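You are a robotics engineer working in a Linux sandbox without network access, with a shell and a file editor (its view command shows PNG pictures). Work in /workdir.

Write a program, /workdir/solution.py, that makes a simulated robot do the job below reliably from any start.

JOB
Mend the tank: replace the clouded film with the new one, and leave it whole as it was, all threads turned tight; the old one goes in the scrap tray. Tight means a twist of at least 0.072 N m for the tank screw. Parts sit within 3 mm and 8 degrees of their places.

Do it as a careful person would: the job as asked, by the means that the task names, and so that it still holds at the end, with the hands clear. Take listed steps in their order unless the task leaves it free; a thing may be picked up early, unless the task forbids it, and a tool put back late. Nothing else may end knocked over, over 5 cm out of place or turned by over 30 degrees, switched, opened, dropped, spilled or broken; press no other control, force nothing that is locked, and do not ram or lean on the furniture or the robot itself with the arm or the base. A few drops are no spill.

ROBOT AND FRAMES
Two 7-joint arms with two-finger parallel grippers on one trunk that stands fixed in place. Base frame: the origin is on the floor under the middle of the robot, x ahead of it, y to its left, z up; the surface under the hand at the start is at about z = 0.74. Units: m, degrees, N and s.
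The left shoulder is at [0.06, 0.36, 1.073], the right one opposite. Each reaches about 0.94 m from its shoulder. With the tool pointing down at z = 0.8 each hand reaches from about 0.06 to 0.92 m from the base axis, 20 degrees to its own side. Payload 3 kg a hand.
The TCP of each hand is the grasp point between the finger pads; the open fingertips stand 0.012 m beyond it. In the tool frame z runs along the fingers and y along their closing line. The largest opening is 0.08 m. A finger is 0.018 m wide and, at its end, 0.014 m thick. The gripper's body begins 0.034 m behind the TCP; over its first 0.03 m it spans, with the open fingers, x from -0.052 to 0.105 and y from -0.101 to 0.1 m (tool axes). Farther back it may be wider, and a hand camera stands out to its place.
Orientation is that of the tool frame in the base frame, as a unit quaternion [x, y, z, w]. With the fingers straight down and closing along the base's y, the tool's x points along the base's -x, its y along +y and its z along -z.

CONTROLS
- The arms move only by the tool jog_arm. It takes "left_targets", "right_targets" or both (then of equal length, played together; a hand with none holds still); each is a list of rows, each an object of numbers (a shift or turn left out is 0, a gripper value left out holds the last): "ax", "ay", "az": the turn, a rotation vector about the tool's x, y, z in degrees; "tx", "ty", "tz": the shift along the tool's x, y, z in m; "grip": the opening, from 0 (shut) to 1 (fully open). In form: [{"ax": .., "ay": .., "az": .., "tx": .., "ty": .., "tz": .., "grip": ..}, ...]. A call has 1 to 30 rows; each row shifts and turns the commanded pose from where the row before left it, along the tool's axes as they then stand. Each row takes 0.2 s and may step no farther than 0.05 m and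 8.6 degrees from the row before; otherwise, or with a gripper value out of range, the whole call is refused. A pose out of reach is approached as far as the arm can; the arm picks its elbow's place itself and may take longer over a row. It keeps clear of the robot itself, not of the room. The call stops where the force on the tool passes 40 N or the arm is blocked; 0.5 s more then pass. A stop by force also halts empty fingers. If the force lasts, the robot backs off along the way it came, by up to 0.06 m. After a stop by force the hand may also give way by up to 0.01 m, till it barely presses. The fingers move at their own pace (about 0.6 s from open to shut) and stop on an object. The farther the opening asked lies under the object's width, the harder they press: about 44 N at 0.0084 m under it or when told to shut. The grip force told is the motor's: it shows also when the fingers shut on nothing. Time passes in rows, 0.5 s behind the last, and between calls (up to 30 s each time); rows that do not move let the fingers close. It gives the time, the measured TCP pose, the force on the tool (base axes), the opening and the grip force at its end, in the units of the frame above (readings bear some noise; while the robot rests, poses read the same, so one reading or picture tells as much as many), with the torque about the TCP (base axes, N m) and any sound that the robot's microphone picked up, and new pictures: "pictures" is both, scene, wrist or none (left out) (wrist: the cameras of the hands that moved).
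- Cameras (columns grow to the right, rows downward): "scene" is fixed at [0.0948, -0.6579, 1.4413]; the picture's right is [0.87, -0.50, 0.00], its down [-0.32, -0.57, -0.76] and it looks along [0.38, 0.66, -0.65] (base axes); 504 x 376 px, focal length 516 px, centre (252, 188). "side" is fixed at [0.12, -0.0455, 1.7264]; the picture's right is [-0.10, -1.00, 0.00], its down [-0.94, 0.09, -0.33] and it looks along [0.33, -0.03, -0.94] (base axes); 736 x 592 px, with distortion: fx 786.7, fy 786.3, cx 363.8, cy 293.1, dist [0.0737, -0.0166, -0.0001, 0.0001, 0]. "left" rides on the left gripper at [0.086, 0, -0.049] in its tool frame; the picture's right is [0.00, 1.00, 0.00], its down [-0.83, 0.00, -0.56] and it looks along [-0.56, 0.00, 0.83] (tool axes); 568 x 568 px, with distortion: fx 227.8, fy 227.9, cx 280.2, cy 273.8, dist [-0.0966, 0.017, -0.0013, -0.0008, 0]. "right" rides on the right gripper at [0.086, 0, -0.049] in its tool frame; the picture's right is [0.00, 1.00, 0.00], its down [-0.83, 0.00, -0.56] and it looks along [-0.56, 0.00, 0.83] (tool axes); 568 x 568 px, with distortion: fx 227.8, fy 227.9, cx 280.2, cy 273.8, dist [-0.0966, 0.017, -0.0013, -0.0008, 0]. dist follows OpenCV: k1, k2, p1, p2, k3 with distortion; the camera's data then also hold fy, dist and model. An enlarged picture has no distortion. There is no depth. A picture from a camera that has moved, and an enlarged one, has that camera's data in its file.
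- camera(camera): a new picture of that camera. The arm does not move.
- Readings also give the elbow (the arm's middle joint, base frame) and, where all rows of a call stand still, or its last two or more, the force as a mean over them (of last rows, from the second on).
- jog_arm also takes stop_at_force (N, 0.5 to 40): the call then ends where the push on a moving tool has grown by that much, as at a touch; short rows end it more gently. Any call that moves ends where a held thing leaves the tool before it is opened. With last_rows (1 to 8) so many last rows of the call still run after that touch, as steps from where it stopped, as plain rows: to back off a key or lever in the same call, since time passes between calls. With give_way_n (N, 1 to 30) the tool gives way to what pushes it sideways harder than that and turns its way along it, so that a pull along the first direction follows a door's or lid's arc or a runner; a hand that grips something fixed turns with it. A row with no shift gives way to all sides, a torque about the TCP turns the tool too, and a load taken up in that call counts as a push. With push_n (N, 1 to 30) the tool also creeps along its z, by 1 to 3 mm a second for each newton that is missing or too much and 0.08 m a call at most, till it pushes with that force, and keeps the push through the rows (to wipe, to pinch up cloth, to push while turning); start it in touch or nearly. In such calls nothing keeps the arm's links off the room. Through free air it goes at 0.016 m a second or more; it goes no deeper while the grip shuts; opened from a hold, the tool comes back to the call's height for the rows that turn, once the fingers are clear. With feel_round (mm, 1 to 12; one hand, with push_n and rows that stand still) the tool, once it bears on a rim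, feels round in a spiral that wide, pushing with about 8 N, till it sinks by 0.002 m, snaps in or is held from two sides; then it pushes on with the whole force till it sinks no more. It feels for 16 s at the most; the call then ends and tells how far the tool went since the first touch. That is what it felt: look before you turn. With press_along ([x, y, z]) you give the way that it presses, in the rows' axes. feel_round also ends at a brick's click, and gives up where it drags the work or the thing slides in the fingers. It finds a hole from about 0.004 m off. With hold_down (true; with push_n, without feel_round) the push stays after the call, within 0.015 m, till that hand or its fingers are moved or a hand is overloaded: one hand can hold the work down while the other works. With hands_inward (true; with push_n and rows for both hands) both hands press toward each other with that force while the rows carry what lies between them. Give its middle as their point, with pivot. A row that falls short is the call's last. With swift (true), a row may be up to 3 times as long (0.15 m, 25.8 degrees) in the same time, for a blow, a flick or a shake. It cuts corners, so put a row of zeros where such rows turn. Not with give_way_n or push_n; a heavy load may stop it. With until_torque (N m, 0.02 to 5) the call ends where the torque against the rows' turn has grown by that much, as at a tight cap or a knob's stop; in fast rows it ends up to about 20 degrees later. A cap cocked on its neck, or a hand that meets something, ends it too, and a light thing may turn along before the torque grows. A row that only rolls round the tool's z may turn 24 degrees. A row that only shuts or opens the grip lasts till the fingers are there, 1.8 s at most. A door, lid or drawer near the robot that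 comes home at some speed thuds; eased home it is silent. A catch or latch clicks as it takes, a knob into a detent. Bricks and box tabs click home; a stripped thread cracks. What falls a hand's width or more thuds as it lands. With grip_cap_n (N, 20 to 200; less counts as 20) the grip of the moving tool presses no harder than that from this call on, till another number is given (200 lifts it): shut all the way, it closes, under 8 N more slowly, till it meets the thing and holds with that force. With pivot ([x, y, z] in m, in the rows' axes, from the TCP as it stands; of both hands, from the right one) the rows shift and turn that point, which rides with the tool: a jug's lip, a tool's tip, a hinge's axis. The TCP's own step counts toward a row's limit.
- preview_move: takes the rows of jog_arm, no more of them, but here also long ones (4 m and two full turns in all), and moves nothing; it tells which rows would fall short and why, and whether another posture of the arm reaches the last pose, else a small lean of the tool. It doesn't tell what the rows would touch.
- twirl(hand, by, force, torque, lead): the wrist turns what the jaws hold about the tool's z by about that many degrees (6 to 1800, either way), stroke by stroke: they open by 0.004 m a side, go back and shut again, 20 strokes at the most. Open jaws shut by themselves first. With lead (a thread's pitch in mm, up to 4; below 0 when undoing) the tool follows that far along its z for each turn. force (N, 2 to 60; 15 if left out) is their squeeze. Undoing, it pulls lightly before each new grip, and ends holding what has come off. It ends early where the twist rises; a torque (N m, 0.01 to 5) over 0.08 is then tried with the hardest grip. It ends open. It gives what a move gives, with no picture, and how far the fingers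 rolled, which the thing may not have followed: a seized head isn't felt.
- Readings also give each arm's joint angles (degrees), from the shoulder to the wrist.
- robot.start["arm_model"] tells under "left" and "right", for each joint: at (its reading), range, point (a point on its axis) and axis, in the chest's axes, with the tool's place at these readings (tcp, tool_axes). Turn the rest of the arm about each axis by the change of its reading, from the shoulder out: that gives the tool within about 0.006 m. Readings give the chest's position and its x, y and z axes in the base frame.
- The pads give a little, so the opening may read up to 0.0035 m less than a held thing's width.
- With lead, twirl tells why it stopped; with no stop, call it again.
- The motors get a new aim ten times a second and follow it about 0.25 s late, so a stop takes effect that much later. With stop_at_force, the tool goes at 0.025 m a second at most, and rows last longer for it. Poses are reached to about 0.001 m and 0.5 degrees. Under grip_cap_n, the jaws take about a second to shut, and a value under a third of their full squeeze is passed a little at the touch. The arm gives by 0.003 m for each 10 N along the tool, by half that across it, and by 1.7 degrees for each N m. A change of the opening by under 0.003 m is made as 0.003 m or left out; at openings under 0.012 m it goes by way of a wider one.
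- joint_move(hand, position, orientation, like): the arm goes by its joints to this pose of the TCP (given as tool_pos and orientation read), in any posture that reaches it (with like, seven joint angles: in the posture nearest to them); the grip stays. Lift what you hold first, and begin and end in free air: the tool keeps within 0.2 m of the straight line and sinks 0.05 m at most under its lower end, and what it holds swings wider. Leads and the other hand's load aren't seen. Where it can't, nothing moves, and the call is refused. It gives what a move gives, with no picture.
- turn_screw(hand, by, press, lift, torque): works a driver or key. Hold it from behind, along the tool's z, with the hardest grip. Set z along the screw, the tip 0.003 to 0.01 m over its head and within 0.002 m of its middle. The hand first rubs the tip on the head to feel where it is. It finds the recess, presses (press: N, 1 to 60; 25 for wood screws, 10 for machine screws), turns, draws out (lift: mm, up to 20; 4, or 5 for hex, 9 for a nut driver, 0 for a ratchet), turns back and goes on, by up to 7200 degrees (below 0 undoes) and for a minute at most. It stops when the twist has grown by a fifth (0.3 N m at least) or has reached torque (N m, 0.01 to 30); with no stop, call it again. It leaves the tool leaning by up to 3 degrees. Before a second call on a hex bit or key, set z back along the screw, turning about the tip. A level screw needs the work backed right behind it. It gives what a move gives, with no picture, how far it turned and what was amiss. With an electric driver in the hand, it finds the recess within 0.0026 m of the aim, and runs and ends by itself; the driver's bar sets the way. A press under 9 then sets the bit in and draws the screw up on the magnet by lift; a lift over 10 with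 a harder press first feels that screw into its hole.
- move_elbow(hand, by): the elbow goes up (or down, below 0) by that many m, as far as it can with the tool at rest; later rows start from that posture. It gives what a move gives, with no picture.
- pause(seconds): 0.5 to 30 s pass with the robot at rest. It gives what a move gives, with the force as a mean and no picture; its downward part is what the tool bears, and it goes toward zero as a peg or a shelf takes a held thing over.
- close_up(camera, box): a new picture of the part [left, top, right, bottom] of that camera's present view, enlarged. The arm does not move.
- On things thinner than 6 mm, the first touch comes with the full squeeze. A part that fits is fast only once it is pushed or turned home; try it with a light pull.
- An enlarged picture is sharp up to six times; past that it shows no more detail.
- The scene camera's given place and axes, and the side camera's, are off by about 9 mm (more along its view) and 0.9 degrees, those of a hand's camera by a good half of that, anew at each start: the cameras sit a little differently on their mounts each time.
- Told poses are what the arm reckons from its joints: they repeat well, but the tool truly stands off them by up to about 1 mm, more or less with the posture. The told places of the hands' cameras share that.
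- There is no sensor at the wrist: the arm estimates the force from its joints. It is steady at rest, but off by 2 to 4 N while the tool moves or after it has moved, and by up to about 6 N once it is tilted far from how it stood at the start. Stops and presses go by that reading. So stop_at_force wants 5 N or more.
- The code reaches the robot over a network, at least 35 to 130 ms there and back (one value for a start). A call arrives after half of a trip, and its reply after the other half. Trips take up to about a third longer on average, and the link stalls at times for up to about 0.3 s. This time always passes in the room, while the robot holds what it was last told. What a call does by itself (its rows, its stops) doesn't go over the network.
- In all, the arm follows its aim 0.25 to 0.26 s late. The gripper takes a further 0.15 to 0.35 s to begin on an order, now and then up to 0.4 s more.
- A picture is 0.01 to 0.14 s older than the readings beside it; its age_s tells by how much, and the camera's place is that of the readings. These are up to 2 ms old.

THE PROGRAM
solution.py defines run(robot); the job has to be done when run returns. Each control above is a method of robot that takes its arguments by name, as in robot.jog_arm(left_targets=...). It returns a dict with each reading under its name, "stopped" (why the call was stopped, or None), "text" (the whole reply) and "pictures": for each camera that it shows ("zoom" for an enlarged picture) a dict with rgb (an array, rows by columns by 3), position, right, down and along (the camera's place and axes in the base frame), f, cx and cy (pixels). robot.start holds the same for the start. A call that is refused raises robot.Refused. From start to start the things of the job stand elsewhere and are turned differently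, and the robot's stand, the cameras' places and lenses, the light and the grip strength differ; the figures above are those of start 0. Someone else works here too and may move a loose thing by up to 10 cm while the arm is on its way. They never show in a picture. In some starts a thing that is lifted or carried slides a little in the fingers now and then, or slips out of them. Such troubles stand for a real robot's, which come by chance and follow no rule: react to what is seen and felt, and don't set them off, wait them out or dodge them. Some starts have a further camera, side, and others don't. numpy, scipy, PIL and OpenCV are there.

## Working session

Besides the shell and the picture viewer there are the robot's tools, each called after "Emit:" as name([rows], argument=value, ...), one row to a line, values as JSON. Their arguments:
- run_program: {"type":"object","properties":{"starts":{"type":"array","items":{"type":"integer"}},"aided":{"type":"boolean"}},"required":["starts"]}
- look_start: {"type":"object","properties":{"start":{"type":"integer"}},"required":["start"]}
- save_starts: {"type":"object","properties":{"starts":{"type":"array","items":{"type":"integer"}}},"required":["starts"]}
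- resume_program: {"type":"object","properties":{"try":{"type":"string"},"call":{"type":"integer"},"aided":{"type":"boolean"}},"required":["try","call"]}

Start 0 reads:
time_s: 0.0
left_tool_pos: [0.6266, 0.1701, 1.0305]
left_orientation: [-0.001, 1.0, 0.0, -0.001]
left_wrist_force: [-0.1, -0.1, -0.1]
left_moment: [0.02, -0.02, 0.0]
left_opening: 0.08
left_grasp_force: 0.0
left_joint angles: [13.8, 10.6, 5.0, 111.0, -1.1, 58.5, 19.3]
left_elbow: [0.193, 0.32, 1.3682]
right_tool_pos: [0.5347, -0.3202, 1.0058]
right_orientation: [0.0, 1.0, 0.0, 0.0]
right_wrist_force: [0.0, -0.1, 0.0]
right_moment: [0.0, -0.02, 0.0]
right_opening: 0.08
right_grasp_force: 0.0
right_joint angles: [1.6, -7.4, 3.1, 137.4, 0.5, 49.9, 4.4]
right_elbow: [0.1009, -0.3542, 1.3969]
chest position: [0.0, -0.0001, 1.0731]
chest axes: [[1.0, 0.0, 0.0], [0.0, 1.0, 0.0], [0.0, 0.0, 1.0]]
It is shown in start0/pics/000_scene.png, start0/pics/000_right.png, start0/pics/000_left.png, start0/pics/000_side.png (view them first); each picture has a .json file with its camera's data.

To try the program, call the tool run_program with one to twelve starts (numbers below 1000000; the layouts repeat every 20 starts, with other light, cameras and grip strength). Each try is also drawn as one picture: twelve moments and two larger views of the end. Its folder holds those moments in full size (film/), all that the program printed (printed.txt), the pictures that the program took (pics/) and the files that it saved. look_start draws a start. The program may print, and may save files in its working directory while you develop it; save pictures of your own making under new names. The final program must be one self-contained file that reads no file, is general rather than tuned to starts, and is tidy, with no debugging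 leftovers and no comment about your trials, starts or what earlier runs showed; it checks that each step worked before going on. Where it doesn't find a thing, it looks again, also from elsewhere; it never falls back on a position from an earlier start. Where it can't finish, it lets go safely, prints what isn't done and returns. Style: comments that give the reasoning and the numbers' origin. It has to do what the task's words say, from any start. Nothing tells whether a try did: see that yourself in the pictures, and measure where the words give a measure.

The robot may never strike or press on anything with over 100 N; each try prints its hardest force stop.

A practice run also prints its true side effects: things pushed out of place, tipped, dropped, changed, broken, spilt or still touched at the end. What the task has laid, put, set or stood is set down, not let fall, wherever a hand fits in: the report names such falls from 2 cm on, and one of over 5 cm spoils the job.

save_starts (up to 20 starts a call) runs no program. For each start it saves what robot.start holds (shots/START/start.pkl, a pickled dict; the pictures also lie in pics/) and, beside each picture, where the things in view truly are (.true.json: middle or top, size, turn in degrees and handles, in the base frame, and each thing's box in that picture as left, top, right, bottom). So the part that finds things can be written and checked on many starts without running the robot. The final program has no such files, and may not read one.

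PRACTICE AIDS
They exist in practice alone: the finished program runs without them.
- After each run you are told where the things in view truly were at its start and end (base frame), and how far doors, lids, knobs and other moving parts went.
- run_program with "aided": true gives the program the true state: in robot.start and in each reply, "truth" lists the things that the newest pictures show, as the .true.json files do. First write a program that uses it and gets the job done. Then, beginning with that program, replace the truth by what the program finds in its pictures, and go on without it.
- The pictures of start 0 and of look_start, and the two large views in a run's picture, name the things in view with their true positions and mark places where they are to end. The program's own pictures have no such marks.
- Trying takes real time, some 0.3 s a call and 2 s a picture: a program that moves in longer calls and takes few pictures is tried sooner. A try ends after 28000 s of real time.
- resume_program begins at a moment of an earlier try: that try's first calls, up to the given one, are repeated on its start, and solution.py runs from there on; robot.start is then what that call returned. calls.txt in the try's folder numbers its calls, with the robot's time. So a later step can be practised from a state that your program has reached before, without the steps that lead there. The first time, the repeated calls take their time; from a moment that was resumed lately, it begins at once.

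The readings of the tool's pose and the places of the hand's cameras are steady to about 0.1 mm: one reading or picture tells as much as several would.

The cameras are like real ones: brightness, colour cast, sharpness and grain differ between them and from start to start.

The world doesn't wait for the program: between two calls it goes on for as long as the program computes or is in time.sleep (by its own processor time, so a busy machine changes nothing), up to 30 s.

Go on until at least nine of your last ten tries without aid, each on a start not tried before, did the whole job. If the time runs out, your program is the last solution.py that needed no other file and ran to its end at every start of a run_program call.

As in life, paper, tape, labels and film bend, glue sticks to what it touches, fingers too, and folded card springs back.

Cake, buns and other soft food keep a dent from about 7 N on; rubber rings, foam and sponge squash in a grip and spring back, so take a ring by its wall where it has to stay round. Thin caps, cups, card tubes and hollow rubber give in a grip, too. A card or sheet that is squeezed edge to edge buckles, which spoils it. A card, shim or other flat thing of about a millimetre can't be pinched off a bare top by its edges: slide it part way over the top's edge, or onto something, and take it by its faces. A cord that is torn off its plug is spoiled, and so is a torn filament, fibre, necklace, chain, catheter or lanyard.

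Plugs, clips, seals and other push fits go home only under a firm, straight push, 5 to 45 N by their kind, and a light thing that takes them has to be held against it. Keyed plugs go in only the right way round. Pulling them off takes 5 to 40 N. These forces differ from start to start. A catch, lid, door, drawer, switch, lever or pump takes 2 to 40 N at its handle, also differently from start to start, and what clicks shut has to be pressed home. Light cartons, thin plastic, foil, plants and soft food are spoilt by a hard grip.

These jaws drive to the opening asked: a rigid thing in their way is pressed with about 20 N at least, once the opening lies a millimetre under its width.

```bash
cd /workdir; ls -laR . | head -50; for f in start0/pics/*.json; do echo $f; cat $f; echo; done
```

```text
.:
total 16
drwxr-xr-x  4 agent agent 4096 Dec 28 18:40 .
drwxr-xr-x 22 root  root  4096 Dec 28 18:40 ..
drwxr-xr-x  2 agent agent 4096 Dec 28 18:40 pics
drwxr-xr-x  3 agent agent 4096 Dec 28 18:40 start0

./pics:
total 8
drwxr-xr-x 2 agent agent 4096 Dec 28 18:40 .
drwxr-xr-x 4 agent agent 4096 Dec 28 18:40 ..

./start0:
total 12
drwxr-xr-x 3 agent agent 4096 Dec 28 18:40 .
drwxr-xr-x 4 agent agent 4096 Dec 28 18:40 ..
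drwxr-xr-x 2 agent agent 4096 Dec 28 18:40 pics

./start0/pics:
total 1720
drwxr-xr-x 2 agent agent   4096 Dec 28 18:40 .
drwxr-xr-x 3 agent agent   4096 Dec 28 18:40 ..
-rw-r--r-- 1 agent agent    271 Jan  1  1970 000_left.json
-rw-r--r-- 1 agent agent 482327 Jan  1  1970 000_left.png
-rw-r--r-- 1 agent agent    276 Jan  1  1970 000_right.json
-rw-r--r-- 1 agent agent 370529 Jan  1  1970 000_right.png
-rw-r--r-- 1 agent agent    197 Jan  1  1970 000_scene.json
-rw-r--r-- 1 agent agent 292053 Jan  1  1970 000_scene.png
-rw-r--r-- 1 agent agent    274 Jan  1  1970 000_side.json
-rw-r--r-- 1 agent agent 585621 Jan  1  1970 000_side.png
start0/pics/000_left.json
{"position": [0.5406, 0.1693, 1.0795], "right": [-0.0006, 1.0, -0.0005], "down": [0.828, 0.0008, 0.5607], "along": [0.5607, -0.0, -0.828], "f": 227.8, "cx": 280.2, "cy": 273.8, "fy": 227.9, "dist": [-0.0966, 0.017, -0.0013, -0.0008, 0], "model": "radial", "age_s": 0.049}
start0/pics/000_right.json
{"position": [0.4497, -0.3213, 1.0554], "right": [0.0001, 1.0, -0.0009], "down": [0.8277, 0.0005, 0.5612], "along": [0.5612, -0.0009, -0.8277], "f": 227.8, "cx": 280.2, "cy": 273.8, "fy": 227.9, "dist": [-0.0966, 0.017, -0.0013, -0.0008, 0], "model": "radial", "age_s": 0.025}
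start0/pics/000_scene.json
{"position": [0.0948, -0.6579, 1.4413], "right": [0.8678, -0.4969, 0.0], "down": [-0.3247, -0.567, -0.757], "along": [0.3762, 0.6569, -0.6534], "f": 516.5, "cx": 252.0, "cy": 188.0, "age_s": 0.034}
start0/pics/000_side.json
{"position": [0.12, -0.0455, 1.7264], "right": [-0.0956, -0.9954, 0.0], "down": [-0.9379, 0.09, -0.3349], "along": [0.3334, -0.032, -0.9422], "f": 786.7, "cx": 363.8, "cy": 293.1, "fy": 786.3, "dist": [0.0737, -0.0166, -0.0001, 0.0001, 0], "model": "radial", "age_s": 0.039}
```

View /workdir/start0/pics/000_scene.png

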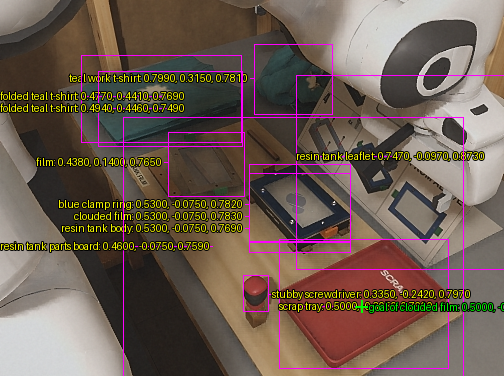

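View /workdir/start0/pics/000_side.png

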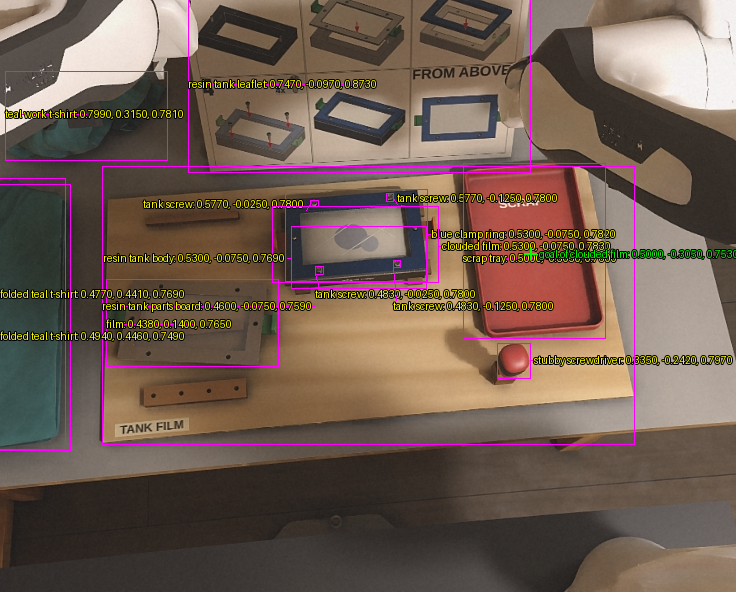

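View /workdir/start0/pics/000_left.png

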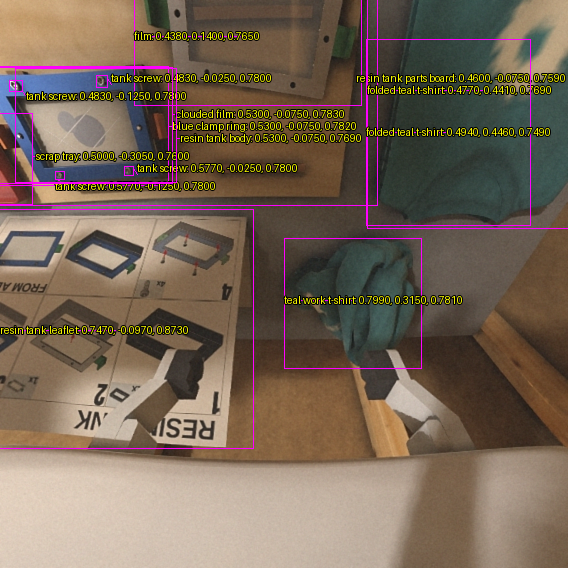

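View /workdir/start0/pics/000_right.png

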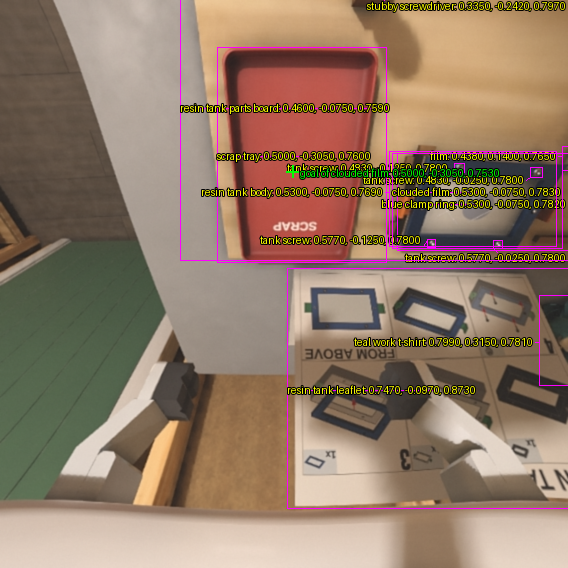

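Emit:
save_starts(starts=[0,1,2,3,4,5,6,7,8,9,10,11,12,13,14,15,16,17,18,19])

```text
shots/0: start.pkl, pics/000_scene.true.json, pics/000_right.true.json, pics/000_left.true.json, pics/000_side.true.json
shots/1: start.pkl, pics/000_scene.true.json, pics/000_right.true.json, pics/000_left.true.json, pics/000_side.true.json
shots/2: start.pkl, pics/000_scene.true.json, pics/000_right.true.json, pics/000_left.true.json, pics/000_side.true.json
shots/3: start.pkl, pics/000_scene.true.json, pics/000_right.true.json, pics/000_left.true.json, pics/000_side.true.json
shots/4: start.pkl, pics/000_scene.true.json, pics/000_right.true.json, pics/000_left.true.json, pics/000_side.true.json
shots/5: start.pkl, pics/000_scene.true.json, pics/000_right.true.json, pics/000_left.true.json, pics/000_side.true.json
shots/6: start.pkl, pics/000_scene.true.json, pics/000_right.true.json, pics/000_left.true.json, pics/000_side.true.json
shots/7: start.pkl, pics/000_scene.true.json, pics/000_right.true.json, pics/000_left.true.json, pics/000_side.true.json
shots/8: start.pkl, pics/000_scene.true.json, pics/000_right.true.json, pics/000_left.true.json, pics/000_side.true.json
shots/9: start.pkl, pics/000_scene.true.json, pics/000_right.true.json, pics/000_left.true.json, pics/000_side.true.json
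shots/10: start.pkl, pics/000_scene.true.json, pics/000_right.true.json, pics/000_left.true.json, pics/000_side.true.json
shots/11: start.pkl, pics/000_scene.true.json, pics/000_right.true.json, pics/000_left.true.json, pics/000_side.true.json
shots/12: start.pkl, pics/000_scene.true.json, pics/000_right.true.json, pics/000_left.true.json, pics/000_side.true.json
shots/13: start.pkl, pics/000_scene.true.json, pics/000_right.true.json, pics/000_left.true.json, pics/000_side.true.json
shots/14: start.pkl, pics/000_scene.true.json, pics/000_right.true.json, pics/000_left.true.json, pics/000_side.true.json
shots/15: start.pkl, pics/000_scene.true.json, pics/000_right.true.json, pics/000_left.true.json, pics/000_side.true.json
shots/16: start.pkl, pics/000_scene.true.json, pics/000_right.true.json, pics/000_left.true.json, pics/000_side.true.json
shots/17: start.pkl, pics/000_scene.true.json, pics/000_right.true.json, pics/000_left.true.json, pics/000_side.true.json
shots/18: start.pkl, pics/000_scene.true.json, pics/000_right.true.json, pics/000_left.true.json, pics/000_side.true.json
shots/19: start.pkl, pics/000_scene.true.json, pics/000_right.true.json, pics/000_left.true.json, pics/000_side.true.json
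```

```bash
cd /workdir; nproc; free -g; python3 -c "import cv2, scipy, numpy, sys; print(cv2.__version__, scipy.__version__, numpy.__version__, sys.version)"; pip list 2>/dev/null | head -50
```

```text
2
               total        used        free      shared  buff/cache   available
Mem:               3           0           3           0           0           3
Swap:              0           0           0
4.12.0 1.16.1 2.3.5 3.13.15 (main, Aug  5 2026, 12:25:43) [GCC 15.3.0]
```

```bash
cd /workdir; ls shots/0 shots/0/pics; cat shots/0/pics/000_side.true.json; echo; python3 -c "
import pickle
s=pickle.load(open('shots/0/start.pkl','rb'))
for k,v in s.items():
    if k=='pictures':
        for c,p in v.items(): print(c,{a:(b if a!='rgb' else b.shape) for a,b in p.items()})
    else: print(k,':',v)
"
```

```text
shots/0:
pics
start.pkl

shots/0/pics:
000_left.json
000_left.png
000_left.true.json
000_right.json
000_right.png
000_right.true.json
000_scene.json
000_scene.png
000_scene.true.json
000_side.json
000_side.png
000_side.true.json
{"time_s": 0.0, "things": [{"name": "film", "centre": [0.438, 0.14, 0.765], "size": [0.212, 0.112, 0.016], "yaw": 82.0, "tilt": 7, "foot_top_z": [0.749, 0.782], "box": [106, 279, 278, 366]}, {"name": "blue clamp ring", "centre": [0.53, -0.075, 0.782], "size": [0.176, 0.112, 0.008], "yaw": -90.0, "tilt": 0, "foot_top_z": [0.778, 0.786], "box": [285, 189, 427, 281]}, {"name": "tank screw", "centre": [0.483, -0.025, 0.78], "size": [0.009, 0.009, 0.019], "yaw": -90.0, "tilt": 0, "foot_top_z": [0.771, 0.79], "box": [315, 266, 323, 274]}, {"name": "tank screw", "centre": [0.483, -0.125, 0.78], "size": [0.009, 0.009, 0.019], "yaw": -90.0, "tilt": 0, "foot_top_z": [0.771, 0.79], "box": [393, 260, 400, 267]}, {"name": "tank screw", "centre":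 [0.577, -0.025, 0.78], "size": [0.009, 0.009, 0.019], "yaw": -90.0, "tilt": 0, "foot_top_z": [0.771, 0.79], "box": [310, 200, 318, 206]}, {"name": "tank screw", "centre": [0.577, -0.125, 0.78], "size": [0.009, 0.009, 0.019], "yaw": -90.0, "tilt": 0, "foot_top_z": [0.771, 0.79], "box": [386, 193, 393, 201]}, {"name": "clouded film", "centre": [0.53, -0.075, 0.783], "size": [0.212, 0.112, 0.016], "yaw": -90.0, "tilt": 0, "foot_top_z": [0.775, 0.791], "box": [272, 206, 438, 282]}, {"name": "scrap tray", "top": [0.5, -0.305, 0.753], "size": [0.142, 0.226], "yaw": 90.0}, {"name": "scrap tray", "centre": [0.5, -0.305, 0.76], "size": [0.15, 0.235, 0.022], "yaw": -90.0, "tilt": 0, "foot_top_z": [0.749, 0.771], "box": [463, 163, 605, 338]}, {"name": "stubby screwdriver", "centre": [0.335, -0.242, 0.797], "size": [0.095, 0.036, 0.033], "yaw": 95.0, "tilt": 83, "foot_top_z": [0.748, 0.846], "handles": [[0.335, -0.245, 0.823]], "box": [497, 343, 530, 378]}, {"name": "teal work t-shirt", "centre": [0.799, 0.315, 0.781], "corners": [[0.686, 0.33, 0.769], [0.798, 0.175, 0.742], [0.918, 0.31, 0.747], [0.841, 0.455, 0.752]], "top_z": 0.881, "own_corners": [[0.843, 0.451, 0.742], [0.817, 0.315, 0.741], [0.722, 0.401, 0.743], [0.878, 0.385, 0.741]], "lies_open": 0.13, "neck": [0.79, 0.176, 0.749], "box": [5, 71, 167, 160]}, {"name": "resin tank body", "centre": [0.53, -0.075, 0.769], "size": [0.176, 0.112, 0.04], "yaw": -90.0, "tilt": 0, "foot_top_z": [0.749, 0.789], "box": [291, 226, 426, 288]}, {"name": "resin tank leaflet", "centre": [0.747, -0.097, 0.873], "size": [0.42, 0.193, 0.265], "yaw": -92.0, "tilt": 0, "foot_top_z": [0.74, 1.005], "box": [188, -9, 530, 172]}, {"name": "resin tank parts board", "centre": [0.46, -0.075, 0.759], "size": [0.66, 0.33, 0.039], "yaw": -90.0, "tilt":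 0, "foot_top_z": [0.74, 0.779], "box": [102, 166, 634, 444]}, {"name": "folded teal t-shirt", "centre": [0.477, 0.441, 0.769], "size": [0.286, 0.372, 0.02], "yaw": -89.0, "tilt": 0, "foot_top_z": [0.76, 0.779], "box": [-15, 178, 65, 449]}, {"name": "folded teal t-shirt", "centre": [0.494, 0.446, 0.749], "size": [0.286, 0.372, 0.02], "yaw": -91.0, "tilt": 0, "foot_top_z": [0.736, 0.762], "box": [-15, 184, 70, 450]}]}
stopped : None
text : time_s: 0.0
left_tool_pos: [0.6266, 0.1701, 1.0305]
left_orientation: [-0.001, 1.0, 0.0, -0.001]
left_wrist_force: [-0.1, -0.1, -0.1]
left_moment: [0.02, -0.02, 0.0]
left_opening: 0.08
left_grasp_force: 0.0
left_joint angles: [13.8, 10.6, 5.0, 111.0, -1.1, 58.5, 19.3]
left_elbow: [0.193, 0.32, 1.3682]
right_tool_pos: [0.5347, -0.3202, 1.0058]
right_orientation: [0.0, 1.0, 0.0, 0.0]
right_wrist_force: [0.0, -0.1, 0.0]
right_moment: [0.0, -0.02, 0.0]
right_opening: 0.08
right_grasp_force: 0.0
right_joint angles: [1.6, -7.4, 3.1, 137.4, 0.5, 49.9, 4.4]
right_elbow: [0.1009, -0.3542, 1.3969]
chest position: [0.0, -0.0001, 1.0731]
chest axes: [[1.0, 0.0, 0.0], [0.0, 1.0, 0.0], [0.0, 0.0, 1.0]]
time_s : 0.0
left_tool_pos : [0.6266, 0.1701, 1.0305]
left_orientation : [-0.001, 1.0, 0.0, -0.001]
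left_wrist_force : [-0.1, -0.1, -0.1]
left_moment : [0.02, -0.02, 0.0]
left_opening : 0.08
left_grasp_force : 0.0
left_joint angles : [13.8, 10.6, 5.0, 111.0, -1.1, 58.5, 19.3]
left_elbow : [0.193, 0.32, 1.3682]
right_tool_pos : [0.5347, -0.3202, 1.0058]
right_orientation : [0.0, 1.0, 0.0, 0.0]
right_wrist_force : [0.0, -0.1, 0.0]
right_moment : [0.0, -0.02, 0.0]
right_opening : 0.08
right_grasp_force : 0.0
right_joint angles : [1.6, -7.4, 3.1, 137.4, 0.5, 49.9, 4.4]
right_elbow : [0.1009, -0.3542, 1.3969]
chest position : [0.0, -0.0001, 1.0731]
chest axes : [[1.0, 0.0, 0.0], [0.0, 1.0, 0.0], [0.0, 0.0, 1.0]]
scene {'position': array([ 0.0948, -0.6579,  1.4413]), 'right': array([ 0.8678, -0.4969,  0.    ]), 'down': array([-0.3247, -0.567 , -0.757 ]), 'along': array([ 0.3762,  0.6569, -0.6534]), 'f': 516.5, 'cx': 252.0, 'cy': 188.0, 'age_s': 0.034, 'rgb': (376, 504, 3)}
right {'position': array([ 0.4497, -0.3213,  1.0554]), 'right': array([ 1.e-04,  1.e+00, -9.e-04]), 'down': array([8.277e-01, 5.000e-04, 5.612e-01]), 'along': array([ 0.5612, -0.0009, -0.8277]), 'f': 227.8, 'cx': 280.2, 'cy': 273.8, 'fy': 227.9, 'dist': array([-0.0966,  0.017 , -0.0013, -0.0008,  0.    ]), 'model': 'radial', 'age_s': 0.025, 'rgb': (568, 568, 3)}
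left {'position': array([0.5406, 0.1693, 1.0795]), 'right': array([-6.e-04,  1.e+00, -5.e-04]), 'down': array([8.280e-01, 8.000e-04, 5.607e-01]), 'along': array([ 0.5607, -0.    , -0.828 ]), 'f': 227.8, 'cx': 280.2, 'cy': 273.8, 'fy': 227.9, 'dist': array([-0.0966,  0.017 , -0.0013, -0.0008,  0.    ]), 'model': 'radial', 'age_s': 0.049, 'rgb': (568, 568, 3)}
side {'position': array([ 0.12  , -0.0455,  1.7264]), 'right': array([-0.0956, -0.9954,  0.    ]), 'down': array([-0.9379,  0.09  , -0.3349]), 'along': array([ 0.3334, -0.032 , -0.9422]), 'f': 786.7, 'cx': 363.8, 'cy': 293.1, 'fy': 786.3, 'dist': array([ 0.0737, -0.0166, -0.0001,  0.0001,  0.    ]), 'model': 'radial', 'age_s': 0.039, 'rgb': (592, 736, 3)}
arm_model : {'left': {'at': [13.82, 10.64, 4.98, 110.99, -1.09, 58.47, 19.34], 'range': [[-164.0, 164.0], [-99.0, 99.0], [-164.0, 164.0], [6.0, 174.0], [-164.0, 164.0], [-33.0, 179.0], [-209.0, 119.0]], 'point': [[0.06, 0.36, 0.0], [0.06, 0.36, 0.0], [0.1167, 0.3461, 0.3106], [0.1934, 0.3198, 0.2954], [0.5435, 0.199, 0.1645], [0.5435, 0.199, 0.1645], [0.6264, 0.17, 0.0574]], 'axis': [[0.0, 0.0, -1.0], [0.2389, 0.971, 0.0], [-0.1794, 0.0441, -0.9828], [0.3208, 0.947, -0.016], [-0.8041, 0.2812, 0.5238], [0.3302, 0.9439, 0.0001], [0.0009, -0.0004, 1.0]], 'slides': [False, False, False, False, False, False, False], 'tcp': [0.6263, 0.17, -0.0426], 'tool_axes': [[-1.0, -0.0009, 0.0009], [-0.0009, 1.0, 0.0004], [-0.0009, 0.0004, -1.0]]}, 'right': {'at': [1.63, -7.36, 3.12, 137.43, 0.53, 49.93, 4.37], 'range': [[-164.0, 164.0], [-99.0, 99.0], [-164.0, 164.0], [6.0, 174.0], [-164.0, 164.0], [-33.0, 179.0], [-209.0, 119.0]], 'point': [[0.06, -0.36, 0.0], [0.06, -0.36, 0.0], [0.0196, -0.3612, 0.3134], [0.1011, -0.3543, 0.3239], [0.4469, -0.327, 0.1398], [0.4469, -0.327, 0.1398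], [0.5347, -0.3202, 0.0328]], 'axis': [[0.0, 0.0, 1.0], [-0.0285, 0.9996, 0.0], [-0.128, -0.0036, 0.9918], [-0.0825, 0.9966, -0.007], [0.7629, 0.0586, -0.6439], [-0.0766, 0.9971, 0.0001], [-0.0003, 0.0001, -1.0]], 'slides': [False, False, False, False, False, False, False], 'tcp': [0.5346, -0.3202, -0.0672], 'tool_axes': [[-1.0, -0.0003, 0.0003], [-0.0003, 1.0, 0.0001], [-0.0003, 0.0001, -1.0]]}}
```

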